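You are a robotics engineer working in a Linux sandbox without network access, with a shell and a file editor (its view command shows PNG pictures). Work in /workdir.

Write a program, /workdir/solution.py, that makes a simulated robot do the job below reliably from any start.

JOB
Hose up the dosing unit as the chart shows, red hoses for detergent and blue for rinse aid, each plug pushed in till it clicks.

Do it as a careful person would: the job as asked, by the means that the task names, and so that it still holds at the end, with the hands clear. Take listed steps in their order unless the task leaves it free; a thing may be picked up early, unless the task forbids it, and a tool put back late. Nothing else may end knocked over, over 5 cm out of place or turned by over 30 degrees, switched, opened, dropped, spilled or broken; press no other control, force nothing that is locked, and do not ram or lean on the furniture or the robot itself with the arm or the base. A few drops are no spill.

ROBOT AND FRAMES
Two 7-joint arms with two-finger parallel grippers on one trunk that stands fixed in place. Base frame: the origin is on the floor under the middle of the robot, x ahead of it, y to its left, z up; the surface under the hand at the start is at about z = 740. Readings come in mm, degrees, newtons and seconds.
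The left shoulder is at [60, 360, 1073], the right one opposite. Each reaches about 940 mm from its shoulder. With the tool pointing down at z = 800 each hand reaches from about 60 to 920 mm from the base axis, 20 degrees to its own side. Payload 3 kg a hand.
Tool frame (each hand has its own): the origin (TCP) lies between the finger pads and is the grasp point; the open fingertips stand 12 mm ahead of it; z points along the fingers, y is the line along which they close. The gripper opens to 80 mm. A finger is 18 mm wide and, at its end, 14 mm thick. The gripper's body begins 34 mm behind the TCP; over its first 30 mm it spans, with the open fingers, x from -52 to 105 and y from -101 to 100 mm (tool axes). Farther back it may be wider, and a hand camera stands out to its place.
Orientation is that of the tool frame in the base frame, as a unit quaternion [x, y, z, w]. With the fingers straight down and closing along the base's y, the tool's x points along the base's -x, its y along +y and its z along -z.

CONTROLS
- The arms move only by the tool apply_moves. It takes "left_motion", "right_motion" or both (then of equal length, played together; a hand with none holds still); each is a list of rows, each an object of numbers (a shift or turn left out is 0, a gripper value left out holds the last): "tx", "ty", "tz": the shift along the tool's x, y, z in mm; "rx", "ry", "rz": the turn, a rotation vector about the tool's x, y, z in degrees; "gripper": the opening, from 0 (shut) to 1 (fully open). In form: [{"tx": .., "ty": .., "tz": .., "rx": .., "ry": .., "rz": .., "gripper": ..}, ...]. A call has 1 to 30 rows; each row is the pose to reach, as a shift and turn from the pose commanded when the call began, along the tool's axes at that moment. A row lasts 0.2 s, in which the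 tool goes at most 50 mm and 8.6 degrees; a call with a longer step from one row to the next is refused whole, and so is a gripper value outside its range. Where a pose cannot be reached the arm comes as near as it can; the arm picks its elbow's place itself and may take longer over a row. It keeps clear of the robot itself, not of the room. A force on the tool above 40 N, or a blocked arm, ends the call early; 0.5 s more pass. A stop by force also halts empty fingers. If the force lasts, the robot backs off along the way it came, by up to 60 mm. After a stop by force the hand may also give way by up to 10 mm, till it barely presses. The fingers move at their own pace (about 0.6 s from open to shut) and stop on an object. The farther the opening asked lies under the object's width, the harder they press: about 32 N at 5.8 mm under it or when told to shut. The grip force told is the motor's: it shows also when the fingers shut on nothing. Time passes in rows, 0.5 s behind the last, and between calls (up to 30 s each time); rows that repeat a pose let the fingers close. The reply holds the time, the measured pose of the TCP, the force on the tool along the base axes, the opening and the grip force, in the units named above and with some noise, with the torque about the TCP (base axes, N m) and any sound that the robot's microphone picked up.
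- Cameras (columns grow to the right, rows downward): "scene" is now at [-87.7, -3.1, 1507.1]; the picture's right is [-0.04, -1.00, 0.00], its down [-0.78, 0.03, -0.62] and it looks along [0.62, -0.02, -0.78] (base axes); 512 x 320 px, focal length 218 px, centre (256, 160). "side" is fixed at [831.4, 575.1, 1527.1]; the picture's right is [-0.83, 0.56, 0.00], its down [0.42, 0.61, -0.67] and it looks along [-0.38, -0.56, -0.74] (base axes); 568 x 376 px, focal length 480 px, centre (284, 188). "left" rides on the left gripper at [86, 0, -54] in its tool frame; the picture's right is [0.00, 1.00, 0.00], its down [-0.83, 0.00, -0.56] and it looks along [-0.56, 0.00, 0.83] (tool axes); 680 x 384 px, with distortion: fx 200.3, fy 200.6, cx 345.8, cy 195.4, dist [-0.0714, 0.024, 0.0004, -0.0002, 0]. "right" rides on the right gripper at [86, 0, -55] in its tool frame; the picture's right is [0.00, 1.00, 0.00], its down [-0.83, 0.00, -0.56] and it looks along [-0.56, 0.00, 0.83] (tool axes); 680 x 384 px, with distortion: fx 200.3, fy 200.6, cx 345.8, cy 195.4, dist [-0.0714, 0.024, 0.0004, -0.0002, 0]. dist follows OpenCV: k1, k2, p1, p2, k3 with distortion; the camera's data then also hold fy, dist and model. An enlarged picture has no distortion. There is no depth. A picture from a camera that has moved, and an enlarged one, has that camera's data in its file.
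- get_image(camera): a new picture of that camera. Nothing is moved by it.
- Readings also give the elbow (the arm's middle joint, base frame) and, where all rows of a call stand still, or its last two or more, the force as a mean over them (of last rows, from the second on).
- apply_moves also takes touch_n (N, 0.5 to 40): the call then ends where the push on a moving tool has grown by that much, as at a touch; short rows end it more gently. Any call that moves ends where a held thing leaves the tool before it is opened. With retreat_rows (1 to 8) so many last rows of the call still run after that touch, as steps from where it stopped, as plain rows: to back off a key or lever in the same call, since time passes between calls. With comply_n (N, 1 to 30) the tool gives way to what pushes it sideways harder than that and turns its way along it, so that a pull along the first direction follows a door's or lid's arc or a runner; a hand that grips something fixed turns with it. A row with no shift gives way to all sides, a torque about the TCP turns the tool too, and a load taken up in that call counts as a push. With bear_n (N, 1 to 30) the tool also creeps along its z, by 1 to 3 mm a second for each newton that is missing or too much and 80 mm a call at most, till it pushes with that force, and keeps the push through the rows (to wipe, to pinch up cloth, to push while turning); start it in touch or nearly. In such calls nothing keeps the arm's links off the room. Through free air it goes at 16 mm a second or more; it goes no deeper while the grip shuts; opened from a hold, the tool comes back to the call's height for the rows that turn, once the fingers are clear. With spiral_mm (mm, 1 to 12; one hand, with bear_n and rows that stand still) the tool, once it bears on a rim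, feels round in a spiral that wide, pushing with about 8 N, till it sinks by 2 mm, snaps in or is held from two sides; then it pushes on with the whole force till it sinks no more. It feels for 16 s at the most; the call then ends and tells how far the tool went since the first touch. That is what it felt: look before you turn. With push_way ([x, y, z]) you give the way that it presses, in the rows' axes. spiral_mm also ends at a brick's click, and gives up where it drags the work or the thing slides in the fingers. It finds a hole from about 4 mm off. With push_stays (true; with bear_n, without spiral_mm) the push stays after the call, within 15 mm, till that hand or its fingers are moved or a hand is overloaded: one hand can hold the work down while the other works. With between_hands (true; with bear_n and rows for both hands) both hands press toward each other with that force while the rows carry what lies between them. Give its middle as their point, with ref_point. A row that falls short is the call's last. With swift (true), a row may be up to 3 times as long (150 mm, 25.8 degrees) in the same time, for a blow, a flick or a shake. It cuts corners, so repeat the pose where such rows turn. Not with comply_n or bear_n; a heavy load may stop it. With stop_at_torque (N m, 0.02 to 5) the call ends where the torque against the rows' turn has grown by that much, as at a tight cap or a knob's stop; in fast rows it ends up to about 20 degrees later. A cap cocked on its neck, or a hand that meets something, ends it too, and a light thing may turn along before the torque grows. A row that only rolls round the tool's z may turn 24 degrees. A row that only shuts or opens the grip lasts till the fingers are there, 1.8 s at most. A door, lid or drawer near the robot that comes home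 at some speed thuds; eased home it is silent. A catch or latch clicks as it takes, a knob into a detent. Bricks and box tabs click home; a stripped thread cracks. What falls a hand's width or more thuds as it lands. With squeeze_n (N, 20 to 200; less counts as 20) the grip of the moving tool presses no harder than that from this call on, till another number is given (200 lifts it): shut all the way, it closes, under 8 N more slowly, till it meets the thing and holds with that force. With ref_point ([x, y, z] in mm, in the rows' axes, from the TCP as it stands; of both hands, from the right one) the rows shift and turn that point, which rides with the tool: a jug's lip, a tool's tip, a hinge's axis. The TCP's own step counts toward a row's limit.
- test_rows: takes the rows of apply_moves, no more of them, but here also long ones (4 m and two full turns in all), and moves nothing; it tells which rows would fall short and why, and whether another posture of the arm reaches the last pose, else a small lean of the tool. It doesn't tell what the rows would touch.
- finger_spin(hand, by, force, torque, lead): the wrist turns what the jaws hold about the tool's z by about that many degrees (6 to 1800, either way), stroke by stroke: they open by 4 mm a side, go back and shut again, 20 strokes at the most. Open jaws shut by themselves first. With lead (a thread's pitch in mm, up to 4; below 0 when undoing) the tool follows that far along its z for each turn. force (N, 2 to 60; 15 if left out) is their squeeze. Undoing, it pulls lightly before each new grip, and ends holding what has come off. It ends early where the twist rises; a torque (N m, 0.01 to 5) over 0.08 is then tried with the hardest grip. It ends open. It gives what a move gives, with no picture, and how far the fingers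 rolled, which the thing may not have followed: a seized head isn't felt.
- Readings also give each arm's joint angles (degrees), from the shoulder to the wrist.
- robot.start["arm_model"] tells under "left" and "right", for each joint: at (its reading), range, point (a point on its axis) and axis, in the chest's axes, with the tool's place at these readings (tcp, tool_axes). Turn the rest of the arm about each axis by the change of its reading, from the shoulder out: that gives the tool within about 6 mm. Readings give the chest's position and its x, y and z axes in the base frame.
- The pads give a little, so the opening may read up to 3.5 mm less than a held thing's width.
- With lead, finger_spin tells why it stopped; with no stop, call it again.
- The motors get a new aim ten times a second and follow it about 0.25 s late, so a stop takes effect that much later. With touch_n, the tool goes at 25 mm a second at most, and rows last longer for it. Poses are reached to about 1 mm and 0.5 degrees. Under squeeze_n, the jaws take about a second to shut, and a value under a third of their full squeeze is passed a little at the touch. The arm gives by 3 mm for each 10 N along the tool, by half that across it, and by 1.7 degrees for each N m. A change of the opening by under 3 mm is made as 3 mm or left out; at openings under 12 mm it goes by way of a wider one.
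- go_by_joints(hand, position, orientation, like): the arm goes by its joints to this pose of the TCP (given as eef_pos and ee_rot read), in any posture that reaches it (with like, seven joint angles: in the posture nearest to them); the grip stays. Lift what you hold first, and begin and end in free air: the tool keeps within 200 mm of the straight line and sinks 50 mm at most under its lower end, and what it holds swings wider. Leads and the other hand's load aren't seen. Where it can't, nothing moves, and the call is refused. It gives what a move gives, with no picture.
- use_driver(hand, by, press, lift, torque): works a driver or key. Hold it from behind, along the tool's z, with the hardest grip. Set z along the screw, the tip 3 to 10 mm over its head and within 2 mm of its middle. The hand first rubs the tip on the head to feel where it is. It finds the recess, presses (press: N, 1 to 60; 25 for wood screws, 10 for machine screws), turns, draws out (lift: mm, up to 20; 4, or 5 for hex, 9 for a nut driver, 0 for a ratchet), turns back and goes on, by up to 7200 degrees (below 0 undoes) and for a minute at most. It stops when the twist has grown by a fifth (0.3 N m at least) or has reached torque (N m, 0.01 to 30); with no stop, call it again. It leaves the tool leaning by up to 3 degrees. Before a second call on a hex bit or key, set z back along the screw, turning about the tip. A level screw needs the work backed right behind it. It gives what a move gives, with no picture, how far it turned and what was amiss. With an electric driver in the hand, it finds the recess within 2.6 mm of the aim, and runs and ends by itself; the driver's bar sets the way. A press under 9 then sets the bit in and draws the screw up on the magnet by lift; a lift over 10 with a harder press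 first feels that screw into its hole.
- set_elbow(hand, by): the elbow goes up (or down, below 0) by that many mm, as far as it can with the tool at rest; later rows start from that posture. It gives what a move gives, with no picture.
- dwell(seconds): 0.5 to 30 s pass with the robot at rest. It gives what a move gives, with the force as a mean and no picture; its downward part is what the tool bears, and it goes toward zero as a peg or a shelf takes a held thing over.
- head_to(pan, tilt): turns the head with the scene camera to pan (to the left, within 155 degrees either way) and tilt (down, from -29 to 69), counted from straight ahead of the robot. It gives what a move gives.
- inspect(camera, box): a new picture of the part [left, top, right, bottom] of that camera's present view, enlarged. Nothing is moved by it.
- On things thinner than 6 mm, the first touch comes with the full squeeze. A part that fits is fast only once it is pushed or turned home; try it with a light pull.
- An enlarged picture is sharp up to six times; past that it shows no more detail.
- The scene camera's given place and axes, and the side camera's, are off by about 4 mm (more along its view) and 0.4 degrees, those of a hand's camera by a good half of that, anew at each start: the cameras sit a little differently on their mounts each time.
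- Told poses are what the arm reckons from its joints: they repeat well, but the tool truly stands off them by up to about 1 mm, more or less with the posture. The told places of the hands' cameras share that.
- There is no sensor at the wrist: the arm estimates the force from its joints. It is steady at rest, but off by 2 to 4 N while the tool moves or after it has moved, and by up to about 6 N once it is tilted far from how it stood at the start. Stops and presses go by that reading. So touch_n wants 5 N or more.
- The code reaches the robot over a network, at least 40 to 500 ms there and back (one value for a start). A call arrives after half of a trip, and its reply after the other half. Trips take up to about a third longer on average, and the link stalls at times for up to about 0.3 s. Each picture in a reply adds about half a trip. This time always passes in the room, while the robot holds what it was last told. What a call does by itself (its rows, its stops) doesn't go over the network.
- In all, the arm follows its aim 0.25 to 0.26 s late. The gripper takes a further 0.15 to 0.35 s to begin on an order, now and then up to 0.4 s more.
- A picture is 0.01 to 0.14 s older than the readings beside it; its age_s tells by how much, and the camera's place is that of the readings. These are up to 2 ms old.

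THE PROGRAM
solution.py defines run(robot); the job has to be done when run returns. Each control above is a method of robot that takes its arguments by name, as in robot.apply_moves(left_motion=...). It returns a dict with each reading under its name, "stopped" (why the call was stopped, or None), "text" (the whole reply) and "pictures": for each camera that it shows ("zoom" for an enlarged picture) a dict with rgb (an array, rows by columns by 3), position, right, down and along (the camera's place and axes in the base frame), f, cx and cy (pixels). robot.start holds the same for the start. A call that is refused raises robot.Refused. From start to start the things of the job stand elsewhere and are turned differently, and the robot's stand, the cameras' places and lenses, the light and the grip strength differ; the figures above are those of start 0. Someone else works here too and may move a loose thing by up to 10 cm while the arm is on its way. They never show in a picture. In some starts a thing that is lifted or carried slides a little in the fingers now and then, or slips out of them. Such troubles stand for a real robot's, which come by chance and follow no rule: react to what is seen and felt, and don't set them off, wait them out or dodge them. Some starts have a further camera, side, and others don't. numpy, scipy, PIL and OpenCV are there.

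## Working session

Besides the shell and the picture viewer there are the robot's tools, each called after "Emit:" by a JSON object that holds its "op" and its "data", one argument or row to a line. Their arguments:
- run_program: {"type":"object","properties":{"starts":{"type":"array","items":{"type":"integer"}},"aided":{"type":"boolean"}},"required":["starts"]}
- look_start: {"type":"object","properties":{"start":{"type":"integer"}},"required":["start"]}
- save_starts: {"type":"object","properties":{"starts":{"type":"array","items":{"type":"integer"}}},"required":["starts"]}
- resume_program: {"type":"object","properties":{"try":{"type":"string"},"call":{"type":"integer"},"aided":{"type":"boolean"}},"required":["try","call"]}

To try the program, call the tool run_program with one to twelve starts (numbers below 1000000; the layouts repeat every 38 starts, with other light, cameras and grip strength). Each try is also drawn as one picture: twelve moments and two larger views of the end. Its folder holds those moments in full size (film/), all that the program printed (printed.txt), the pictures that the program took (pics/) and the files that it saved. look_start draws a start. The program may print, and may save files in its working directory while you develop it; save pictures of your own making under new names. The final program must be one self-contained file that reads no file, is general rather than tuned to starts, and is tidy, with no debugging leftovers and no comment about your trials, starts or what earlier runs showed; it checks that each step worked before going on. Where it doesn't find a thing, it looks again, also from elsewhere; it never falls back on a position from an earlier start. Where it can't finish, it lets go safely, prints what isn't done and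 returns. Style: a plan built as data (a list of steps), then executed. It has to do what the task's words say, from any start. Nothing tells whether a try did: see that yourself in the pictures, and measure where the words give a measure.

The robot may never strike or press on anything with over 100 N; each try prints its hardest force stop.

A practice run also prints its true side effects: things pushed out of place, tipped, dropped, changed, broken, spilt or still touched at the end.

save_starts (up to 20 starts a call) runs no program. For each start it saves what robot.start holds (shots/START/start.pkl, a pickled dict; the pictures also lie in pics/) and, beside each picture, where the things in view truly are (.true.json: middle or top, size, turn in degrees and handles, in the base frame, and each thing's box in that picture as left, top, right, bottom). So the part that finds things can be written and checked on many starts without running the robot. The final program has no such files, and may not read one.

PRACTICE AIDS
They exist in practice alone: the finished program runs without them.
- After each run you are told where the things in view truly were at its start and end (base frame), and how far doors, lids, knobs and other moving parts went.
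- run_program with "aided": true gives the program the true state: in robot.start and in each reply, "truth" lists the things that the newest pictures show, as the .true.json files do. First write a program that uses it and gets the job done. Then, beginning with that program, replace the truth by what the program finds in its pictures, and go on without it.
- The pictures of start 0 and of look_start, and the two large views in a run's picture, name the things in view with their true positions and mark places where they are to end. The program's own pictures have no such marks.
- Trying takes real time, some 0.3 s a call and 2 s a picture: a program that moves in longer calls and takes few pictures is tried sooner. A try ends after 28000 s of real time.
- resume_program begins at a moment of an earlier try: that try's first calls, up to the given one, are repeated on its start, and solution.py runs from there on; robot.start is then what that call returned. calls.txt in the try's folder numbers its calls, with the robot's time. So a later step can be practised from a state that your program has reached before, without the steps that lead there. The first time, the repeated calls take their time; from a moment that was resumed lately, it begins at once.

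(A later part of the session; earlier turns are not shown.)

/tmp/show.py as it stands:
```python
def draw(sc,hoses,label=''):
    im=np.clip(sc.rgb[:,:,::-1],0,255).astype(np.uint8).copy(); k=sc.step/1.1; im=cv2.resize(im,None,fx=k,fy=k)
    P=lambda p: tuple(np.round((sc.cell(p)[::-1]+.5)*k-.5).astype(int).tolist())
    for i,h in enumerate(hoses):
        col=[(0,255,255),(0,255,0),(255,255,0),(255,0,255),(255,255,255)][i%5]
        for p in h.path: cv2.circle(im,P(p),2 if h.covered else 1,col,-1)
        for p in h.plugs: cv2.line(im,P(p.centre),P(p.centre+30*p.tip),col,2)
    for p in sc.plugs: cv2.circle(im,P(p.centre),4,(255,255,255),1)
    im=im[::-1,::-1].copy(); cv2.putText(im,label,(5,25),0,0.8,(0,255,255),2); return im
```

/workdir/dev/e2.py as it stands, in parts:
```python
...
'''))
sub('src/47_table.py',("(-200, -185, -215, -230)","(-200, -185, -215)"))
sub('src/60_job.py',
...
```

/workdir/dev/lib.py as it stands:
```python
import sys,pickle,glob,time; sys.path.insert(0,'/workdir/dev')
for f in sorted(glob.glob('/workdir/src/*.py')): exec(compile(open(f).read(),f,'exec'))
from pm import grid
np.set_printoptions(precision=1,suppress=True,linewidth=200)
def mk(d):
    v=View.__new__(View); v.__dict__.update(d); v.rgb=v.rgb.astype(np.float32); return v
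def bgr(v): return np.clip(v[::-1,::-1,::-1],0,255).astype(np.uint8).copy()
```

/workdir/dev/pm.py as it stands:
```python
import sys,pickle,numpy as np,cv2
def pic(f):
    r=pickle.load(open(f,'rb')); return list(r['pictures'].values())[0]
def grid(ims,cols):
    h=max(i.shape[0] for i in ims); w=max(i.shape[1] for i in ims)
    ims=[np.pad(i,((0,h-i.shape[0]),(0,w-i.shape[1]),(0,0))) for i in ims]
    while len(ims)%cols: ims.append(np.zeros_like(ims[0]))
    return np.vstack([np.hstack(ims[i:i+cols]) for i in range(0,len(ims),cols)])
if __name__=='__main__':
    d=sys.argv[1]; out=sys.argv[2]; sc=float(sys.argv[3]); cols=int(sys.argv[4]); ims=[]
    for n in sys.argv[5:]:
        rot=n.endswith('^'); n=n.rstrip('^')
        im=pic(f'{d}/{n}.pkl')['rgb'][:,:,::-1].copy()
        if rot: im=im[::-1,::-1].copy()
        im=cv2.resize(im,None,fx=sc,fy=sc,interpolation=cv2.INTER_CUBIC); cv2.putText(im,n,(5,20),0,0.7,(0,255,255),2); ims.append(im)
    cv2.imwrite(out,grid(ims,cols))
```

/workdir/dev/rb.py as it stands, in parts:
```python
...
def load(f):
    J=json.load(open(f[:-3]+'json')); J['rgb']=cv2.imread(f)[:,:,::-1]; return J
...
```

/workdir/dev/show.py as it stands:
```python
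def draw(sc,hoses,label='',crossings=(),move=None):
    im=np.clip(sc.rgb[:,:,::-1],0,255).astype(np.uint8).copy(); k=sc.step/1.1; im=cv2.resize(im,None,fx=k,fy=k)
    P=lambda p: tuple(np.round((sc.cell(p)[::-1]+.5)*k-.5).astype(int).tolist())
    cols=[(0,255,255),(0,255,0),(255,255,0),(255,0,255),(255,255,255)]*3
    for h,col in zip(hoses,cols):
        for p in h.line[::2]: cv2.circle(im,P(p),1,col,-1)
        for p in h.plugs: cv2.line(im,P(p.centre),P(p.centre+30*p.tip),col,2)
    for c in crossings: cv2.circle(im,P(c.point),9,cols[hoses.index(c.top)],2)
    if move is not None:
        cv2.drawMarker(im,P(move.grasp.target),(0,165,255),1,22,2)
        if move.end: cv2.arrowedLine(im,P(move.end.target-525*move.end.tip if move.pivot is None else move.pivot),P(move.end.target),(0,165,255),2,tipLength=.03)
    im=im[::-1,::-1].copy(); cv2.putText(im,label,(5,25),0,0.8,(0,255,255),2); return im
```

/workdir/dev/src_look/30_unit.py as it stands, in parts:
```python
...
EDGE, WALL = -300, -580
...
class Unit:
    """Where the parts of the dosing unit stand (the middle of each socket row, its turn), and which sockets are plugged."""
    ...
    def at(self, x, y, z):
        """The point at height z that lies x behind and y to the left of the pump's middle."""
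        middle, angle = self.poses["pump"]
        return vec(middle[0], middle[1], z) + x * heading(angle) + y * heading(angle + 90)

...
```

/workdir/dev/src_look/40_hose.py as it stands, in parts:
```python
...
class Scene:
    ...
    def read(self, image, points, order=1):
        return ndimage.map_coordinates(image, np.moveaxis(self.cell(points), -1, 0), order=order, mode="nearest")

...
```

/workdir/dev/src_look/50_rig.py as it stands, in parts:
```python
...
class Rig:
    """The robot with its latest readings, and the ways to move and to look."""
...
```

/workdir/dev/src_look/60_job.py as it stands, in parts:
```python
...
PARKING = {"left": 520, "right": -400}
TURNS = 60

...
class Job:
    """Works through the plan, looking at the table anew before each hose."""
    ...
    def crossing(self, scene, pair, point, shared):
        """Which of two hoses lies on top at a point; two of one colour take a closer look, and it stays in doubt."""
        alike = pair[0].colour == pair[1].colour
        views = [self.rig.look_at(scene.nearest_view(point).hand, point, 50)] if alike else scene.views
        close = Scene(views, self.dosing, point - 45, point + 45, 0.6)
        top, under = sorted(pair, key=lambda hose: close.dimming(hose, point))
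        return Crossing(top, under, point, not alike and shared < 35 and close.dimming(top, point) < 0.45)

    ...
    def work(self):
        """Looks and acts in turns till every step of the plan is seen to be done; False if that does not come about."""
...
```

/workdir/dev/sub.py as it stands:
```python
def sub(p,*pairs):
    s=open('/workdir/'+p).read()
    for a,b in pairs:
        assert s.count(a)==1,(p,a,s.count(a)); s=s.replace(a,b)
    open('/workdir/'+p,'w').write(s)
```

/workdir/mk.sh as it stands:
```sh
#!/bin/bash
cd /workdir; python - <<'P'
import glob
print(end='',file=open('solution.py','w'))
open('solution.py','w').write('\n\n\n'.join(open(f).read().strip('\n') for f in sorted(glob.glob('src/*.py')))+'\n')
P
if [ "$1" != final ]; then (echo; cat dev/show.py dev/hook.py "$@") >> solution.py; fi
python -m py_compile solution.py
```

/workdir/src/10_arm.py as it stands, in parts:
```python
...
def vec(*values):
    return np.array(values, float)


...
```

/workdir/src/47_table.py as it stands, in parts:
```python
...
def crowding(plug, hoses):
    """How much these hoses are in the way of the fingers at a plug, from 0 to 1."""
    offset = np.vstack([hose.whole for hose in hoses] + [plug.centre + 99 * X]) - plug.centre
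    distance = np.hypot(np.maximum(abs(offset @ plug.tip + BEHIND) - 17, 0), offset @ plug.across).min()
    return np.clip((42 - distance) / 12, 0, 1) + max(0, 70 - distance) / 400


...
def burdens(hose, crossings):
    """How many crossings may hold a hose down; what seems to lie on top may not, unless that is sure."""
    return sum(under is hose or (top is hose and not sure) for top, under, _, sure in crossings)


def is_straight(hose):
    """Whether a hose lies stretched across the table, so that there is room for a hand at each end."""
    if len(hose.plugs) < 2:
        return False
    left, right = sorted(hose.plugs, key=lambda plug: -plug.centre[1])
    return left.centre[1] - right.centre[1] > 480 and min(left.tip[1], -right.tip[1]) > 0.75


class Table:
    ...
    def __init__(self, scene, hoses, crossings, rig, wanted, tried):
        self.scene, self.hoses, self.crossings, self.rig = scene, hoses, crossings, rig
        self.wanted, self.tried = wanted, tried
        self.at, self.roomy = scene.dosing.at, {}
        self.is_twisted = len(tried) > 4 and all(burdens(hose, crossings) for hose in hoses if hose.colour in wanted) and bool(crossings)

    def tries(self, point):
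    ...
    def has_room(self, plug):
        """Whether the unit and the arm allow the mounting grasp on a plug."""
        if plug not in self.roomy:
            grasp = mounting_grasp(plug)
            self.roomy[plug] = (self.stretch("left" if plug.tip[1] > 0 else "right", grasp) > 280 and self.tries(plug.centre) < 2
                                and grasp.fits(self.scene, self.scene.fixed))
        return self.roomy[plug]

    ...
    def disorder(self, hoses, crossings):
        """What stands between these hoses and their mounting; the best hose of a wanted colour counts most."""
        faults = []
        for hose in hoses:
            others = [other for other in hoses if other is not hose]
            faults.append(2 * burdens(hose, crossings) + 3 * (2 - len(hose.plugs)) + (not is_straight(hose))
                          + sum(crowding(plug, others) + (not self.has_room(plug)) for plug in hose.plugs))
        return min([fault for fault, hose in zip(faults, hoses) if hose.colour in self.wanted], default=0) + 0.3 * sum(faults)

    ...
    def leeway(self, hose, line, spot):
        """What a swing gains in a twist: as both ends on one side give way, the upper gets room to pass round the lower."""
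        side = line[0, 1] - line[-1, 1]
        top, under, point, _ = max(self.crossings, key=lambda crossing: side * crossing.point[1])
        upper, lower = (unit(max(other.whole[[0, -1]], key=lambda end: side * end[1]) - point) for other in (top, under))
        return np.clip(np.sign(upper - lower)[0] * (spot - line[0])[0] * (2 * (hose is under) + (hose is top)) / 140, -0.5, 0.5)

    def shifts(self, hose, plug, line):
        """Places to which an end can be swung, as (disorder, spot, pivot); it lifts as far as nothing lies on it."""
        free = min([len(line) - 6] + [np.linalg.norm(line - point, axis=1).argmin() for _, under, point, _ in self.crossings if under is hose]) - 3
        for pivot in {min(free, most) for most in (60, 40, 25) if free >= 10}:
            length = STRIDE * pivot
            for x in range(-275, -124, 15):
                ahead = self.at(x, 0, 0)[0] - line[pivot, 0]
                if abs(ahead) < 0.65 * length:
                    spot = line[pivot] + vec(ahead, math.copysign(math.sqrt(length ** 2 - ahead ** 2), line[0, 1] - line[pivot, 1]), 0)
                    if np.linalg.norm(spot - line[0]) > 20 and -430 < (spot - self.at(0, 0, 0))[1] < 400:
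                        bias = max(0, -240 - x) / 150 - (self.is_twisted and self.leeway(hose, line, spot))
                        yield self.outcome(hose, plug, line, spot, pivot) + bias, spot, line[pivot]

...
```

```bash
cd /workdir && python - <<'P'
exec(open('dev/sub.py').read())
sub('src/47_table.py',
("""        self.is_twisted = len(tried) > 4 and all(burdens(hose, crossings) for hose in hoses if hose.colour in wanted) and bool(crossings)
""","""        needed = [hose for hose in hoses if hose.colour in wanted] + [crossing.top for crossing in crossings]
        self.is_twisted = len(tried) > 3 and len(crossings) > 1 and all(burdens(hose, crossings) for hose in needed)
"""),
("""            faults.append(2 * burdens(hose, crossings) + 3 * (2 - len(hose.plugs)) + (not is_straight(hose))
                          + sum(crowding(plug, others) + (not self.has_room(plug)) for plug in hose.plugs))
""","""            untidy = (not is_straight(hose)) + sum(crowding(plug, others) + (not self.has_room(plug)) for plug in hose.plugs)
            faults.append(2 * burdens(hose, crossings) + 3 * (2 - len(hose.plugs)) + untidy / (6 if self.is_twisted else 1))
"""),
("if free >= 10}","if free >= 8}"),
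("(2 * (hose is under) + (hose is top)) / 140","(2 * (hose is under) + (hose is top)) / 120"))
P
python dev/v6.py $(for i in 11 12 13 14 15 16 17 18 19 25 32 40 43 44 45; do echo 044_start1026/s$i; done)
```

```text
044_start1026/s11 2 ['blue', 'red'] [0, 0] ['0.06/2.03', '3.53/0.06'] now 3.3 ['2.9S', '3.9S', '4.2S'] 1.6s ('left', (0, 0, 1, 0, 0, 0))
044_start1026/s12 2 ['blue', 'red'] [0, 0] ['0.06/1.98', '98.42/0.11'] now 3.9 ['4.4S', '4.7S', '4.8S'] 1.5s ('left', (0, 0, 1, 0, 0, 0))
044_start1026/s13 2 ['blue', 'red'] [0, 0] ['0.02/2.04', '2.19/0.02'] now 3.3 ['3.1S', '3.8S', '4.2S'] 2.0s ('left', (20, 0, 1, 0, 0, 0))
044_start1026/s14 2 ['blue', 'red'] [0, 0] ['0.07/101.18', '2.13/0.06'] now 3.9 ['3.1S', '3.6S', '3.7S', '3.7S'] 1.9s ('right', (0, 0, 1, 0, 0, 0))
044_start1026/s15 2 ['blue', 'red'] [0, 0] ['0.13/2.33', '1.98/0.05'] now 3.2 ['2.9S', '2.9S', '3.0S', '4.2S'] 1.7s ('left', (0, 0, 1, 0, 0, 0))
044_start1026/s16 2 ['blue', 'red'] [0, 0] ['0.06/2.12', '3.16/0.03'] now 3.3 ['3.0S', '3.8S', '4.2S'] 1.5s ('left', (40, 0, 1, 0, 0, 0))
044_start1026/s17 2 ['blue', 'red'] [0, 0] ['2.18/0.06', '0.12/3.50', '0.06/4.56'] now 3.8 ['3.3S', '3.4S', '3.5S', '4.3S'] 2.1s ('right', (0, 0, 1, 0, 0, 0))
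044_start1026/s18 2 ['blue', 'red'] [0, 0] ['0.06/98.10', '2.18/0.08'] now 4.0 ['3.0S', '3.6S', '3.7S', '3.7S'] 2.4s ('right', (0, 0, 1, 0, 0, 0))
044_start1026/s19 2 ['blue', 'red'] [0, 0] ['0.06/2.31', '2.10/0.07'] now 3.2 ['2.8S', '2.9S', '3.0S', '3.9S'] 2.4s ('right', (0, 0, 1, 0, 0, 0))
044_start1026/s25 2 ['blue', 'red'] [0, 0] ['2.11/0.05', '2.87/0.02', '0.06/2.01'] now 3.9 ['2.8S', '3.5S', '4.8S'] 2.9s ('left', (20, 0, 1, 0, 0, 0))
044_start1026/s32 2 ['blue', 'red'] [0, 0] ['0.13/2.11', '2.23/0.10'] now 3.3 ['2.9S', '3.0S', '3.0S', '4.5S'] 3.2s ('right', (0, 0, 1, 0, 0, 0))
044_start1026/s40 2 ['blue', 'red'] [0, 0] ['2.34/0.04', '0.09/2.41'] now 3.4 ['3.0S', '3.0S', '3.8S', '3.8S'] 3.0s ('left', (40, 0, 1, 0, 0, 0))
044_start1026/s43 2 ['blue', 'red'] [0, 0] ['3.19/0.00', '0.03/3.04'] now 3.5 ['3.1S', '3.2S', '4.3S'] 2.8s ('right', (0, 0, 1, 0, 0, 0))
044_start1026/s44 2 ['blue', 'red'] [0, 0] ['2.40/0.04', '0.01/2.46', '3.39/0.02'] now 3.9 ['3.5S', '4.8S', '4.8S'] 2.8s ('right', (0, 0, 1, 0, 0, 0))
044_start1026/s45 2 ['blue', 'red'] [0, 0] ['2.31/0.07', '0.04/2.40', '4.39/0.01'] now 3.9 ['3.4S', '4.8S', '4.9S'] 3.0s ('right', (0, 0, 1, 0, 0, 0))
```

View /workdir/view/a.png

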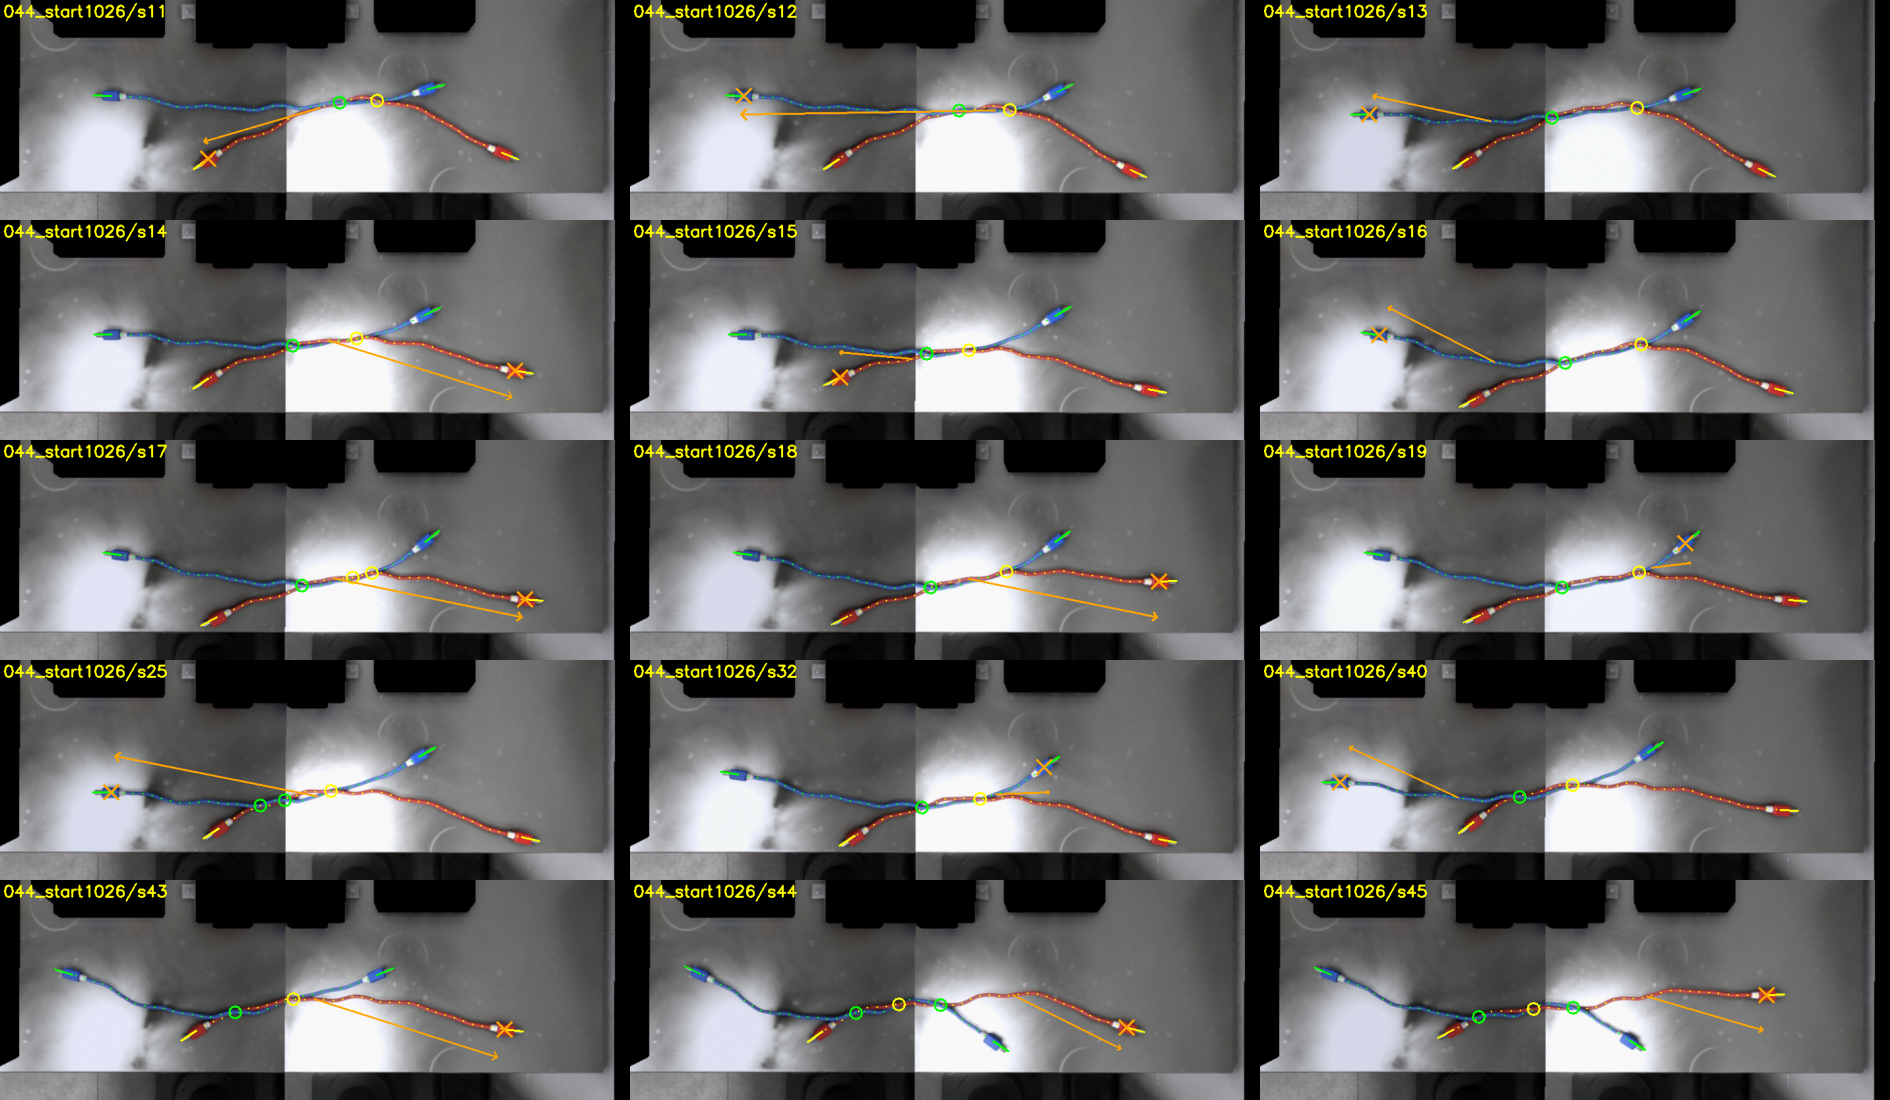

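```bash
cd /workdir && (cat dev/rb.py; echo "
print(); print({k:(v[0].round(2).tolist(),round(float(v[1]),3)) for k,v in u.poses.items()}); print({k:v.round(3).tolist() for k,v in mounts.items()})") > /tmp/rb2.py && python /tmp/rb2.py 044_start1026; python -c "
import pickle;exec(open('dev/lib.py').read());print(pickle.load(open('runs/044_start1026/s16.pkl','rb'))[2])"
```

```text
missed
missed
1 31 42.7 0 | 2 177 303.1 4 | 3 197 336.2 4 | 4 227 385.0 4 | 5 256 433.7 4 | 6 286 488.2 4 | 7 306 521.2 4 | 8 335 573.1 4 | 9 367 628.3 4 | 10 395 676.3 4 | 11 426 732.0 4 | 12 454 781.5 4 | 13 485 835.1 4 | 14 518 888.4 4 | 15 548 938.7 4 | 16 576 987.9 4 | 17 606 1044.3 4 | 18 639 1102.1 4 | 19 674 1161.5 4 | 20 704 1212.9 4 | 21 732 1265.5 4 | 22 763 1321.7 4 | 23 793 1372.9 4 | 24 822 1422.8 4 | 25 852 1473.3 4 | 26 882 1521.8 4 | 27 909 1572.8 4 | 28 938 1622.8 4 | 29 968 1673.8 4 | 30 996 1725.0 4 | 31 1027 1780.4 4 | 32 1064 1844.3 4 | 33 1092 1893.1 4 | 34 1122 1950.6 4 | 35 1151 2000.1 4 | 36 1187 2065.8 4 | 37 1217 2116.5 4 | 38 1254 2179.1 4 | 39 1283 2229.5 4 | 40 1311 2276.7 4 | 41 1340 2329.0 4 | 42 1368 2378.2 4 | 43 1396 2427.8 4 | 44 1428 2480.9 4 | 45 1457 2532.5 4 | 46 1484 2577.4 4 | 47 1512 2625.9 4 | 48 1539 2675.9 4 | 49 1566 2720.8 4 | 50 1595 2777.6 4 | 51 1653 ? 6 | 52 1711 ? 8 | 
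{'pump': ([647.94, 20.64, 825.35], -0.109), 'cans': ([650.25, 285.94, 862.93], -0.125), 'block': ([657.6, -234.35, 785.32], -0.078)}
{'left': [-1.098, 2.657, 2.288, 0.019, 0.062, 0.143], 'right': [-1.251, -0.394, 2.09, -0.047, 0.005, -0.053]}
{'BOILER', 'detergent IN', 'rinse OUT', 'detergent CAN'}
```

```bash
cd /workdir && python - <<'P'
L=[l.split() for l in open('runs/044_start1026/calls.txt')]
k=0
for i in range(1,len(L)-2):
    if L[i][3]=='inspect'==L[i+1][3] and L[i-1][3]!='inspect' and i>22: k+=1; print(k,L[i+1][0],L[i+1][1],end=' | ')
P
cat > dev/x8.py <<'P'
def run(robot):
    Rig.lens=lambda s,h,p:(vec(86,0,-54.5),np.array([[0,1,0],[-.83,0,-.56],[-.56,0,.83]]),200.3,vec(345.8,195.4))
    robot.start['pictures'].update(left=None,right=None)
    job=Job(robot); rig=job.rig
    job.dosing=Unit({'pump':(vec(647.94,20.64,825.35),-.109),'cans':(vec(650.25,285.94,862.93),-.125),'block':(vec(657.6,-234.35,785.32),-.078)})
    rig.mounts={'left':vec(-1.098,2.657,2.288,.019,.062,.143),'right':vec(-1.251,-.394,2.09,-.047,.005,-.053)}; rig.wall=job.dosing.at(0,WALL,0)[1]
    job.dosing.plugged={'detergent CAN','detergent IN','BOILER','rinse OUT'}; job.tried+=[vec(0,0,0)]*4
    print(job.work(),''.join(_ev))
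P
./mk.sh dev/x8.py
```

```text
1 28 29.1 | 2 51 73.7 | 3 89 142.6 | 4 112 183.5 | 5 148 249.4 | 6 166 282.2 | 7 193 326.1 | 8 220 371.2 | 9 248 418.0 | 10 266 452.5 | 11 293 498.2 | 12 323 550.4 | 13 350 594.5 | 14 379 646.3 | 15 406 693.4 | 16 436 746.0 | 17 467 801.8 | 18 496 851.5 | 19 523 894.5 | 20 552 943.3 | 21 584 1001.1 | 22 618 1063.5 | 23 647 1114.7 | 24 674 1161.5 | 25 704 1212.9 | 26 733 1265.9 | 27 762 1315.8 | 28 791 1366.2 | 29 820 1415.0 | 30 847 1460.0 | 31 875 1507.3 | 32 904 1558.5 | 33 932 1608.2 | 34 962 1659.0 | 35 998 1725.7 | 36 1026 1774.7 | 37 1055 1824.8 | 38 1084 1875.2 | 39 1119 1941.4 | 40 1149 1992.5 | 41 1185 2059.9 | 42 1214 2108.8 | 43 1241 2153.5 | 44 1270 2203.8 | 45 1297 2250.2 | 46 1325 2297.9 | 47 1356 2355.3 | 48 1385 2405.1 | 49 1412 2451.4 | 50 1439 2498.4 | 51 1466 2545.5 | 52 1493 2590.8 | 53 1521 2639.4 | 54 1544 2682.0 | 55 1579 2746.6 | 56 1601 2784.5 | 
```

Emit:
{"op": "resume_program", "data": {
  "try": "044_start1026",
  "call": 436
}}

```text
start 1026: the program ran to its end; ended at 1095 s after 200 calls; force stops 0; side effects: none; picture: runs/046_start1026/film.png
truly, at the start (base frame, mm): red hose middle [409.0, 113.0, 744.0]; red hose plug middle [397.0, 377.0, 748.0], turned -74.0 degrees; red hose plug middle [423.0, -151.0, 748.0], turned -95.0 degrees; blue hose middle [440.0, -25.0, 744.0]; blue hose plug middle [451.0, 239.0, 748.0], turned 14.0 degrees; blue hose plug middle [419.0, -287.0, 748.0], turned 49.0 degrees; red hose middle [525.0, -100.0, 746.0]; red hose plug middle [538.0, 162.0, 749.0], turned 83.0 degrees; red hose plug middle [516.0, -361.0, 748.0], turned -9.0 degrees; blue hose middle [519.0, 47.0, 746.0]; blue hose plug middle [554.0, 307.0, 748.0], turned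 157.0 degrees; blue hose plug middle [481.0, -212.0, 748.0], turned 30.0 degrees; blanking plug middle [658.0, -235.0, 798.0], turned 90.0 degrees; stacking post middle [478.0, 480.0, 785.0], turned 90.0 degrees; hose chart middle [846.0, 19.0, 903.0], turned -105.0 degrees; stacking post middle [478.0, 538.0, 785.0], turned 90.0 degrees
truly, at the end (base frame, mm): red hose middle [661.0, 143.0, 985.0]; red hose plug middle [650.0, 245.0, 875.0], turned 144.0 degrees; red hose plug middle [648.0, 110.0, 838.0], turned -11.0 degrees; blue hose middle [697.0, -156.0, 939.0]; blue hose plug middle [648.0, -70.0, 838.0], turned -175.0 degrees; blue hose plug middle [658.0, -187.0, 798.0], turned 25.0 degrees; red hose middle [671.0, -128.0, 926.0]; red hose plug middle [648.0, 54.0, 838.0], turned -175.0 degrees; red hose plug middle [658.0, -283.0, 798.0], turned 35.0 degrees; blue hose middle [651.0, 140.0, 965.0]; blue hose plug middle [650.0, 325.0, 875.0], turned 141.0 degrees; blue hose plug middle [648.0, -14.0, 838.0], turned -10.0 degrees; blanking plug middle [658.0, -235.0, 798.0], turned 90.0 degrees; hose chart middle [846.0, 19.0, 903.0], turned -105.0 degrees; stacking post middle [478.0, 480.0, 785.0], turned 90.0 degrees
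True SSS32
```

Emit:
{"op": "resume_program", "data": {
  "try": "044_start1026",
  "call": 618
}}

```text
start 1026: the program ran to its end; ended at 1384 s after 178 calls; force stops 0; side effects: none; picture: runs/047_start1026/film.png
truly, at the start (base frame, mm): red hose middle [409.0, 113.0, 744.0]; red hose plug middle [397.0, 377.0, 748.0], turned -74.0 degrees; red hose plug middle [423.0, -151.0, 748.0], turned -95.0 degrees; blue hose middle [440.0, -25.0, 744.0]; blue hose plug middle [451.0, 239.0, 748.0], turned 14.0 degrees; blue hose plug middle [419.0, -287.0, 748.0], turned 49.0 degrees; red hose middle [525.0, -100.0, 746.0]; red hose plug middle [538.0, 162.0, 749.0], turned 83.0 degrees; red hose plug middle [516.0, -361.0, 748.0], turned -9.0 degrees; blue hose middle [519.0, 47.0, 746.0]; blue hose plug middle [554.0, 307.0, 748.0], turned 157.0 degrees; blue hose plug middle [481.0, -212.0, 748.0], turned 30.0 degrees; blanking plug middle [658.0, -235.0, 798.0], turned 90.0 degrees; stacking post middle [478.0, 480.0, 785.0], turned 90.0 degrees; hose chart middle [846.0, 19.0, 903.0], turned -105.0 degrees; stacking post middle [478.0, 538.0, 785.0], turned 90.0 degrees
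truly, at the end (base frame, mm): red hose middle [672.0, 144.0, 983.0]; red hose plug middle [650.0, 245.0, 875.0], turned 144.0 degrees; red hose plug middle [648.0, 110.0, 838.0], turned -11.0 degrees; blue hose middle [695.0, -157.0, 940.0]; blue hose plug middle [648.0, -70.0, 838.0], turned -175.0 degrees; blue hose plug middle [658.0, -187.0, 798.0], turned 25.0 degrees; red hose middle [662.0, -128.0, 927.0]; red hose plug middle [648.0, 54.0, 838.0], turned -176.0 degrees; red hose plug middle [658.0, -283.0, 798.0], turned 35.0 degrees; blue hose middle [660.0, 140.0, 964.0]; blue hose plug middle [650.0, 325.0, 875.0], turned 142.0 degrees; blue hose plug middle [648.0, -14.0, 838.0], turned -10.0 degrees; blanking plug middle [658.0, -235.0, 798.0], turned 90.0 degrees; hose chart middle [846.0, 19.0, 903.0], turned -105.0 degrees; stacking post middle [478.0, 480.0, 785.0], turned 90.0 degrees
True SS23
```

```bash
cd /workdir && diff -r dev/src_044 src; ls runs | tail -4; ./mk.sh dev/x8.py
```

```text
diff -r dev/src_044/47_table.py src/47_table.py
39a40,41
>         needed = [hose for hose in hoses if hose.colour in wanted] + [crossing.top for crossing in crossings]
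>         self.is_twisted = len(tried) > 3 and len(crossings) > 1 and all(burdens(hose, crossings) for hose in needed)
70,71c72,73
<             faults.append(2 * burdens(hose, crossings) + 3 * (2 - len(hose.plugs)) + (not is_straight(hose))
<                           + sum(crowding(plug, others) + (not self.has_room(plug)) for plug in hose.plugs))
---
>             untidy = (not is_straight(hose)) + sum(crowding(plug, others) + (not self.has_room(plug)) for plug in hose.plugs)
>             faults.append(2 * burdens(hose, crossings) + 3 * (2 - len(hose.plugs)) + untidy / (6 if self.is_twisted else 1))
100a103,109
>     def leeway(self, hose, line, spot):
>         """What a swing gains in a twist: as both ends on one side give way, the upper gets room to pass round the lower."""
>         side = line[0, 1] - line[-1, 1]
>         top, under, point, _ = max(self.crossings, key=lambda crossing: side * crossing.point[1])
>         upper, lower = (unit(max(other.whole[[0, -1]], key=lambda end: side * end[1]) - point) for other in (top, under))
>         return np.clip(np.sign(upper - lower)[0] * (spot - line[0])[0] * (2 * (hose is under) + (hose is top)) / 120, -0.5, 0.5)
> 
104c113
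<         for pivot in {min(free, most) for most in (60, 40, 25) if free >= 10}:
---
>         for pivot in {min(free, most) for most in (60, 40, 25) if free >= 8}:
111c120,121
<                         yield self.outcome(hose, plug, line, spot, pivot) + max(0, -240 - x) / 150, spot, line[pivot]
---
>                         bias = max(0, -240 - x) / 150 - (self.is_twisted and self.leeway(hose, line, spot))
>                         yield self.outcome(hose, plug, line, spot, pivot) + bias, spot, line[pivot]
diff -r dev/src_044/60_job.py src/60_job.py
34c34
<         for ahead, left in ((500, -15), (420, -15), (560, 60), (500, -80)):
---
>         for ahead, left in ((540, -15), (590, -15), (440, -15), (540, 60), (540, -80)):
044_start1037
045_start1026
046_start1026
047_start1026
```

Emit:
{"op": "resume_program", "data": {
  "try": "044_start1026",
  "call": 1185
}}

```text
start 1026: the program ran to its end; ended at 2532 s after 267 calls; force stops 0; side effects: none; picture: runs/048_start1026/film.png
truly, at the start (base frame, mm): red hose middle [409.0, 113.0, 744.0]; red hose plug middle [397.0, 377.0, 748.0], turned -74.0 degrees; red hose plug middle [423.0, -151.0, 748.0], turned -95.0 degrees; blue hose middle [440.0, -25.0, 744.0]; blue hose plug middle [451.0, 239.0, 748.0], turned 14.0 degrees; blue hose plug middle [419.0, -287.0, 748.0], turned 49.0 degrees; red hose middle [525.0, -100.0, 746.0]; red hose plug middle [538.0, 162.0, 749.0], turned 83.0 degrees; red hose plug middle [516.0, -361.0, 748.0], turned -9.0 degrees; blue hose middle [519.0, 47.0, 746.0]; blue hose plug middle [554.0, 307.0, 748.0], turned 157.0 degrees; blue hose plug middle [481.0, -212.0, 748.0], turned 30.0 degrees; blanking plug middle [658.0, -235.0, 798.0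], turned 90.0 degrees; stacking post middle [478.0, 480.0, 785.0], turned 90.0 degrees; hose chart middle [846.0, 19.0, 903.0], turned -105.0 degrees; stacking post middle [478.0, 538.0, 785.0], turned 90.0 degrees
truly, at the end (base frame, mm): red hose middle [671.0, 144.0, 983.0]; red hose plug middle [650.0, 245.0, 875.0], turned 144.0 degrees; red hose plug middle [648.0, 110.0, 838.0], turned -11.0 degrees; blue hose middle [695.0, -157.0, 940.0]; blue hose plug middle [648.0, -70.0, 838.0], turned -175.0 degrees; blue hose plug middle [658.0, -187.0, 798.0], turned 25.0 degrees; red hose middle [662.0, -129.0, 927.0]; red hose plug middle [648.0, 54.0, 838.0], turned -175.0 degrees; red hose plug middle [658.0, -283.0, 798.0], turned 35.0 degrees; blue hose middle [659.0, 140.0, 964.0]; blue hose plug middle [650.0, 325.0, 875.0], turned 141.0 degrees; blue hose plug middle [648.0, -14.0, 838.0], turned -10.0 degrees; blanking plug middle [658.0, -235.0, 798.0], turned 90.0 degrees; hose chart middle [846.0, 19.0, 903.0], turned -105.0 degrees; stacking post middle [478.0, 480.0, 785.0], turned 90.0 degrees
True SSSSS23
```

Emit:
{"op": "resume_program", "data": {
  "try": "044_start1026",
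  "call": 1385
}}

```text
start 1026: the program ran to its end; ended at 3012 s after 344 calls; force stops 0; side effects: none; picture: runs/049_start1026/film.png
truly, at the start (base frame, mm): red hose middle [409.0, 113.0, 744.0]; red hose plug middle [397.0, 377.0, 748.0], turned -74.0 degrees; red hose plug middle [423.0, -151.0, 748.0], turned -95.0 degrees; blue hose middle [440.0, -25.0, 744.0]; blue hose plug middle [451.0, 239.0, 748.0], turned 14.0 degrees; blue hose plug middle [419.0, -287.0, 748.0], turned 49.0 degrees; red hose middle [525.0, -100.0, 746.0]; red hose plug middle [538.0, 162.0, 749.0], turned 83.0 degrees; red hose plug middle [516.0, -361.0, 748.0], turned -9.0 degrees; blue hose middle [519.0, 47.0, 746.0]; blue hose plug middle [554.0, 307.0, 748.0], turned 157.0 degrees; blue hose plug middle [481.0, -212.0, 748.0], turned 30.0 degrees; blanking plug middle [658.0, -235.0, 798.0], turned 90.0 degrees; stacking post middle [478.0, 480.0, 785.0], turned 90.0 degrees; hose chart middle [846.0, 19.0, 903.0], turned -105.0 degrees; stacking post middle [478.0, 538.0, 785.0], turned 90.0 degrees
truly, at the end (base frame, mm): red hose middle [672.0, 143.0, 983.0]; red hose plug middle [650.0, 245.0, 875.0], turned 144.0 degrees; red hose plug middle [648.0, 110.0, 838.0], turned -11.0 degrees; blue hose middle [695.0, -157.0, 940.0]; blue hose plug middle [648.0, -70.0, 838.0], turned -175.0 degrees; blue hose plug middle [658.0, -187.0, 798.0], turned 25.0 degrees; red hose middle [663.0, -129.0, 927.0]; red hose plug middle [648.0, 54.0, 838.0], turned -175.0 degrees; red hose plug middle [658.0, -283.0, 798.0], turned 35.0 degrees; blue hose middle [660.0, 140.0, 964.0]; blue hose plug middle [650.0, 325.0, 875.0], turned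 141.0 degrees; blue hose plug middle [648.0, -14.0, 838.0], turned -10.0 degrees; blanking plug middle [658.0, -235.0, 798.0], turned 90.0 degrees; hose chart middle [846.0, 19.0, 903.0], turned -105.0 degrees; stacking post middle [478.0, 480.0, 785.0], turned 90.0 degrees
True SSSSSSSS23
```

```bash
cd /workdir && python - <<'P'
exec(open('dev/sub.py').read())
sub('src/47_table.py',("def leeway(self","def headway(self"),("self.leeway(hose","self.headway(hose"))
sub('src/60_job.py',("TURNS = 60","TURNS = 80"))
P
./mk.sh final && mkdir -p dev/src_050 && cp src/* dev/src_050/ && (python -m pyflakes solution.py 2>&1 | head); grep -n -E "open\(|pickle|truth|imwrite|LOG" solution.py; cat src/10_arm.py src/20_see.py src/30_unit.py
```

```text
python3.13: No module named pyflakes
"""Hoses up the dosing unit: red hoses for detergent, blue ones for rinse aid, each plug pushed in till it clicks.

The hand cameras find the unit and trace the loose hoses on the table. A hose that lies crossed, curled or hemmed in
is first laid out straight. Both hands then take it by its plugs and push them into the sockets that PLAN names.
"""
import collections
import contextlib
import functools
import itertools
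import math

import cv2
import numpy as np
from scipy import ndimage
from scipy.optimize import least_squares
from scipy.spatial import cKDTree
from scipy.spatial.transform import Rotation

HANDS = ("left", "right")
SIDE = {"left": 1, "right": -1}
OTHER = {"left": "right", "right": "left"}
TABLE = 740.0


def vec(*values):
    return np.array(values, float)


X, Y, Z = np.eye(3)


def unit(v):
    return v / np.linalg.norm(v)


def heading(degrees):
    return vec(math.cos(math.radians(degrees)), math.sin(math.radians(degrees)), 0)


def turn(axis, degrees):
    return Rotation.from_rotvec(unit(axis) * degrees, degrees=True).as_matrix()


def grip_frame(tip, up, slant):
    """Tool axes on a plug that points along `tip`; the fingers lean towards the tip by `slant`."""
    up = unit(up - tip * (up @ tip))
    s, c = math.sin(math.radians(slant)), math.cos(math.radians(slant))
    z, x = tip * s - up * c, tip * c + up * s
    return np.column_stack([x, np.cross(z, x), z])


DOWN = grip_frame(-X, Z, 0)


class Arm:
    """Kinematics of one arm, for many postures at once."""

    def __init__(self, start, hand):
        model = start["arm_model"][hand]
        chest, axes = np.array(start["chest position"]), np.array(start["chest axes"])
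        self.home = np.array(model["at"], float)
        self.low, self.high = np.array(model["range"], float).T
        self.points = np.array(model["point"]) @ axes + chest
        self.axes = np.array([unit(a) for a in np.array(model["axis"]) @ axes])
        self.tcp = np.array(model["tcp"]) @ axes + chest
        self.tool = (np.array(model["tool_axes"]) @ axes).T
        self.skew = np.array([np.cross(a, -np.eye(3)) for a in self.axes])

    def wrist(self, place, rot):
        """About where the wrist is at a pose, counted from the shoulder."""
        return place - 210 * rot[:, 2] - self.points[0]

    def unfolded(self, place, rot):
        """The pose, moved ahead as far as it takes to keep the elbow from folding to its limit."""
        ahead, *aside = self.wrist(place, rot)
        return place + max(0, math.sqrt(max(0, 340 ** 2 - math.hypot(*aside) ** 2)) - ahead) * X, rot

    def above(self, place, rot):
        """The pose from which a hand comes down to one on the table."""
        return self.unfolded(place + 170 * Z, rot)

    def forward(self, q):
        """TCP, tool axes, joint points and joint axes for each row of q."""
        angle = np.radians(np.atleast_2d(q) - self.home)
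        rot, shift = np.tile(np.eye(3), (len(angle), 1, 1)), np.zeros((len(angle), 3))
        points, axes = [], []
        for i, k in enumerate(self.skew):
            a = angle[:, i, None, None]
            points.append(rot @ self.points[i] + shift)
            axes.append(rot @ self.axes[i])
            rot = rot @ (np.eye(3) + np.sin(a) * k + (1 - np.cos(a)) * (k @ k))
            shift = points[-1] - rot @ self.points[i]
        return rot @ self.tcp + shift, rot @ self.tool, np.stack(points, 1), np.stack(axes, 1)

    def jacobian(self, q):
        tcp, rot, points, axes = self.forward(q)
        return tcp, rot, np.concatenate([np.cross(axes, tcp[:, None] - points) / 300, axes], 2).transpose(0, 2, 1)

    def inverse(self, place, rot, seeds, rounds=40):
        """Postures near the seeds that reach the pose (rot None: the place alone), and which of them do."""
        q = np.array(seeds, float).reshape(-1, 7)
        for _ in range(rounds):
            tcp, now, jac = self.jacobian(q)
            error = (place - tcp) / 300
            if rot is None:
                jac = jac[:, :3]
            else:
                error = np.hstack([error, Rotation.from_matrix(rot @ now.transpose(0, 2, 1)).as_rotvec()])
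            damped = jac @ jac.transpose(0, 2, 1) + 1e-3 * np.eye(error.shape[1])
            step = (jac.transpose(0, 2, 1) @ np.linalg.solve(damped, error[..., None]))[..., 0]
            step *= 0.5 / np.maximum(0.5, np.abs(step).max(1, keepdims=True))
            q = np.clip(q + np.degrees(step), self.low + 4, self.high - 4)
        return q, np.abs(error).max(1) < 2e-3


class View:
    """An enlarged picture from a hand camera, white-balanced, with that camera's pose."""

    def __init__(self, picture, hand, tool):
        self.hand, self.tool = hand, tool
        self.told = np.array(picture["position"], float), np.array([picture[k] for k in ("right", "down", "along")])
        self.place, self.axes = self.told
        self.focal, self.centre = picture["f"], vec(picture["cx"], picture["cy"])
        self.rgb = picture["rgb"].astype(np.float32)
        # Most of any picture is grey, so the median hue of its well exposed pixels is the camera's cast.
        grey = self.rgb[::3, ::3].reshape(-1, 3)
        grey = grey[(grey.max(1) > 40) & (grey.max(1) < 240)]
        if len(grey) > 200:
            cast = np.median(grey / grey.mean(1, keepdims=True), axis=0)
            self.rgb = np.minimum(self.rgb / cast, 255 / cast.max())

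    def correct(self, mount):
        """Applies the camera's mounting error: a shift (mm) and a turn (degrees) in tool axes."""
        self.place = self.told[0] + self.tool @ mount[:3]
        self.axes = self.told[1] @ Rotation.from_rotvec(self.tool @ mount[3:], degrees=True).as_matrix().T
        return self

    def pixel(self, points):
        local = (points - self.place) @ self.axes.T
        return local[..., :2] / np.maximum(local[..., 2:], 1) * self.focal + self.centre

    def ground(self, pixel, z):
        """The point at height z that a pixel shows."""
        ray = np.append((pixel - self.centre) / self.focal, 1) @ self.axes
        return self.place + ray * (z - self.place[2]) / ray[2]

    def sample(self, grid):
        """The colours seen at a grid of points, and which of the points are in the picture."""
        uv = self.pixel(grid).astype(np.float32)
        inside = ((uv >= 0) & (uv <= vec(*self.rgb.shape[1::-1]) - 1)).all(-1)
        return cv2.remap(self.rgb, uv, None, cv2.INTER_LINEAR, borderMode=cv2.BORDER_REPLICATE), inside


def excess(rgb, colour):
    """By how much red, or blue, outweighs the other colours in each pixel."""
    r, g, b = np.moveaxis(rgb, -1, 0)
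    return r - np.maximum(g, b) if colour == "red" else b - np.maximum(r, (r + g) / 2)


def tint(rgb, colour):
    """How surely each pixel is red, or blue, from 0 to 1."""
    return np.clip((excess(rgb, colour) / (rgb.max(-1) + 20) - 0.15) / 0.25, 0, 1)


def level_grid(low, high, z, step):
    x, y = np.meshgrid(np.arange(low[0], high[0], step), np.arange(low[1], high[1], step), indexing="ij")
    return np.stack([x, y, np.full_like(x, z)], -1)


# The dosing unit's parts. Each has the height of its sockets, their places along its row (to the left), and
# its solid boxes as (x from, x to, y from, y to, top) about the middle of that row.
PARTS = {
    "pump": dict(z=825, sockets={"detergent IN": 90, "detergent OUT": 34, "rinse IN": -34, "rinse OUT": -90},
                 boxes=[(-48, 45, -122, 122, 825), (-57, -40, 33, 93, 815), (-57, -40, -93, -33, 815)]),
    "cans": dict(z=862.5, sockets={"rinse CAN": 40, "detergent CAN": -40},
                 boxes=[(-34, 33, -78, 78, 845), (-24, 12, -58, 58, 863), (-41, 43, -87, 87, 760)]),
    "block": dict(z=785, sockets={"BOILER": 48, "TANK": -48},
                  boxes=[(-40, 27, -74, 74, 785), (-10, 10, -10, 10, 811), (-6, 6, -6, 6, 823)]),
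}
# About the pump's middle: the table's front edge, and the parts tray, the strip with the chart and the side wall.
EDGE, WALL = -300, -580
SURROUNDINGS = [(-275, 100, 422, 700, 825), (85, 200, -350, 450, 1070), (-500, 200, WALL - 100, WALL, 1500)]


def ring_mean(image, inner, outer, step):
    reach = int(outer / step) + 2
    radius = np.hypot(*np.mgrid[-reach:reach + 1, -reach:reach + 1]) * step
    kernel = np.clip(np.minimum(radius - inner, outer - radius) / step + 0.5, 0, 1).astype(np.float32)
    return cv2.filter2D(image, -1, kernel / kernel.sum(), borderType=cv2.BORDER_REPLICATE)


def socket_response(rgb, part, name, step):
    """How much each point of a top view looks like the middle of that empty socket; 1 at best."""
    light = rgb.max(-1)
    if part == "block":
        ring = ring_mean(light, 7.5, 13, step)
        return (2 * ring - ring_mean(light, -1, 7.5, step) - ring_mean(light, 13, 17, step)) / (ring + 20)
    colour = tint(rgb, "red" if name.startswith("detergent") else "blue")
    if part == "cans":
        ring = ring_mean(light, 5, 9, step)
        return 1.5 * ring_mean(colour, 5, 9, step) * (ring - ring_mean(light, -1, 5, step)) / (ring + 20)
    return ring_mean(colour, 7.5, 12.5, step) - ring_mean(colour, -1, 7.5, step) / 2 - ring_mean(colour, 12.5, 17, step) / 2


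class Unit:
    """Where the parts of the dosing unit stand (the middle of each socket row, its turn), and which sockets are plugged."""

    def __init__(self, poses):
        self.poses, self.plugged = poses, set()

    def socket(self, name):
        part = next(p for p in PARTS if name in PARTS[p]["sockets"])
        middle, angle = self.poses[part]
        return middle + PARTS[part]["sockets"][name] * heading(angle + 90)

    def at(self, x, y, z):
        """The point at height z that lies x behind and y to the left of the pump's middle."""
        middle, angle = self.poses["pump"]
        return vec(middle[0], middle[1], z) + x * heading(angle) + y * heading(angle + 90)

    def looks_empty(self, name, views):
        """Whether the pictures show a socket's mouth with no plug's body over it."""
        middle = self.socket(name)
        seen = [view.sample(level_grid(middle - 2.5, middle + 2.6, middle[2], 1)) for view in views]
        return max((np.maximum(tint(rgb, "red"), tint(rgb, "blue")).mean() for rgb, inside in seen if inside.all()), default=1) < 0.6

    def solids(self):
        """The corners of every box that the hands must keep off, the four upper ones first."""
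        for part, (middle, angle) in self.poses.items():
            plugs = [(-12, 12, y - 12, y + 12, middle[2] + 90) for name, y in PARTS[part]["sockets"].items() if name in self.plugged]
            for x0, x1, y0, y1, top in PARTS[part]["boxes"] + plugs + (SURROUNDINGS if part == "pump" else []):
                yield np.array([vec(middle[0], middle[1], z) + x * heading(angle) + y * heading(angle + 90)
                                for z in (top, TABLE) for x, y in ((x0, y0), (x0, y1), (x1, y1), (x1, y0))])


def find_unit(views):
    """A first place for each part, from the pattern of its sockets; None if a part is not seen."""
    step, poses = 1.5, {}
    low, high, angles = vec(350, -600), vec(850, 600), np.arange(-12, 12.1, 1.5)
    for part, shape in PARTS.items():
        grid = level_grid(low, high, shape["z"], step)
        seen = [view.sample(grid) for view in views]
        maps = {name: np.max([socket_response(rgb, part, name, step) * inside for rgb, inside in seen], 0)
                for name in shape["sockets"]}
        best = (0.3, None, None)
        for angle in angles:
            score = np.mean([ndimage.shift(ndimage.maximum_filter(maps[name], 3), -along * heading(angle + 90)[:2] / step, order=0)
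                             for name, along in shape["sockets"].items()], 0)
            if score.max() > best[0]:
                best = (score.max(), grid.reshape(-1, 3)[score.argmax()], angle)
        if best[1] is None:
            return None
        poses[part] = best[1:]
        if part == "pump":
            low, high, angles = best[1] - vec(70, 500, 0), best[1] + vec(70, 500, 0), [best[2]]
    return Unit(poses)


def spot_socket(view, part, name, near):
    """The pixel at which a view shows an empty socket close to the given point, or None."""
    step = 0.4
    grid = level_grid(near - 28, near + 28, near[2], step)
    rgb, inside = view.sample(grid)
    if not inside[25:-25, 25:-25].all():
        return None
    response = socket_response(rgb, part, name, step)[42:-42, 42:-42]
    if response.max() < 0.5:
        return None
    peak = np.maximum(response - 0.93 * response.max(), 0)
    return view.pixel((grid[42:-42, 42:-42] * peak[..., None]).sum((0, 1)) / peak.sum())


def calibrate(views, unit_guess):
    """Fits the parts' places and both cameras' mounting errors to all sightings of the sockets."""
    sightings = [(view, part, name, pixel) for view in views for part in PARTS for name in PARTS[part]["sockets"]
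                 if (pixel := spot_socket(view, part, name, unit_guess.socket(name))) is not None]
    if any(sum(s[1] == part for s in sightings) < 2 for part in PARTS):
        return None

    def unpack(x):
        moves = x[12:].reshape(-1, 4)
        poses = {part: (unit_guess.poses[part][0] + move[:3], unit_guess.poses["pump"][1] + move[3])
                 for part, move in zip(PARTS, moves)}
        return Unit(poses), dict(zip(HANDS, x[:12].reshape(2, 6))), moves

    def misfit(x):
        fitted, mounts, moves = unpack(x)
        for view in views:
            view.correct(mounts[view.hand])
        errors = [(view.ground(pixel, fitted.socket(name)[2]) - fitted.socket(name))[:2] / 0.4
                  for view, _, name, pixel in sightings]
        priors = [mount / vec(2, 2, 2, 0.25, 0.25, 0.25) for mount in mounts.values()]
        return np.concatenate(errors + priors + [moves[:, 2] / 0.7, moves[:, 3] - moves[0, 3]])

    fit = least_squares(misfit, np.zeros(12 + 4 * len(PARTS)), loss="soft_l1", f_scale=2)
    return unpack(fit.x)[:2]
```

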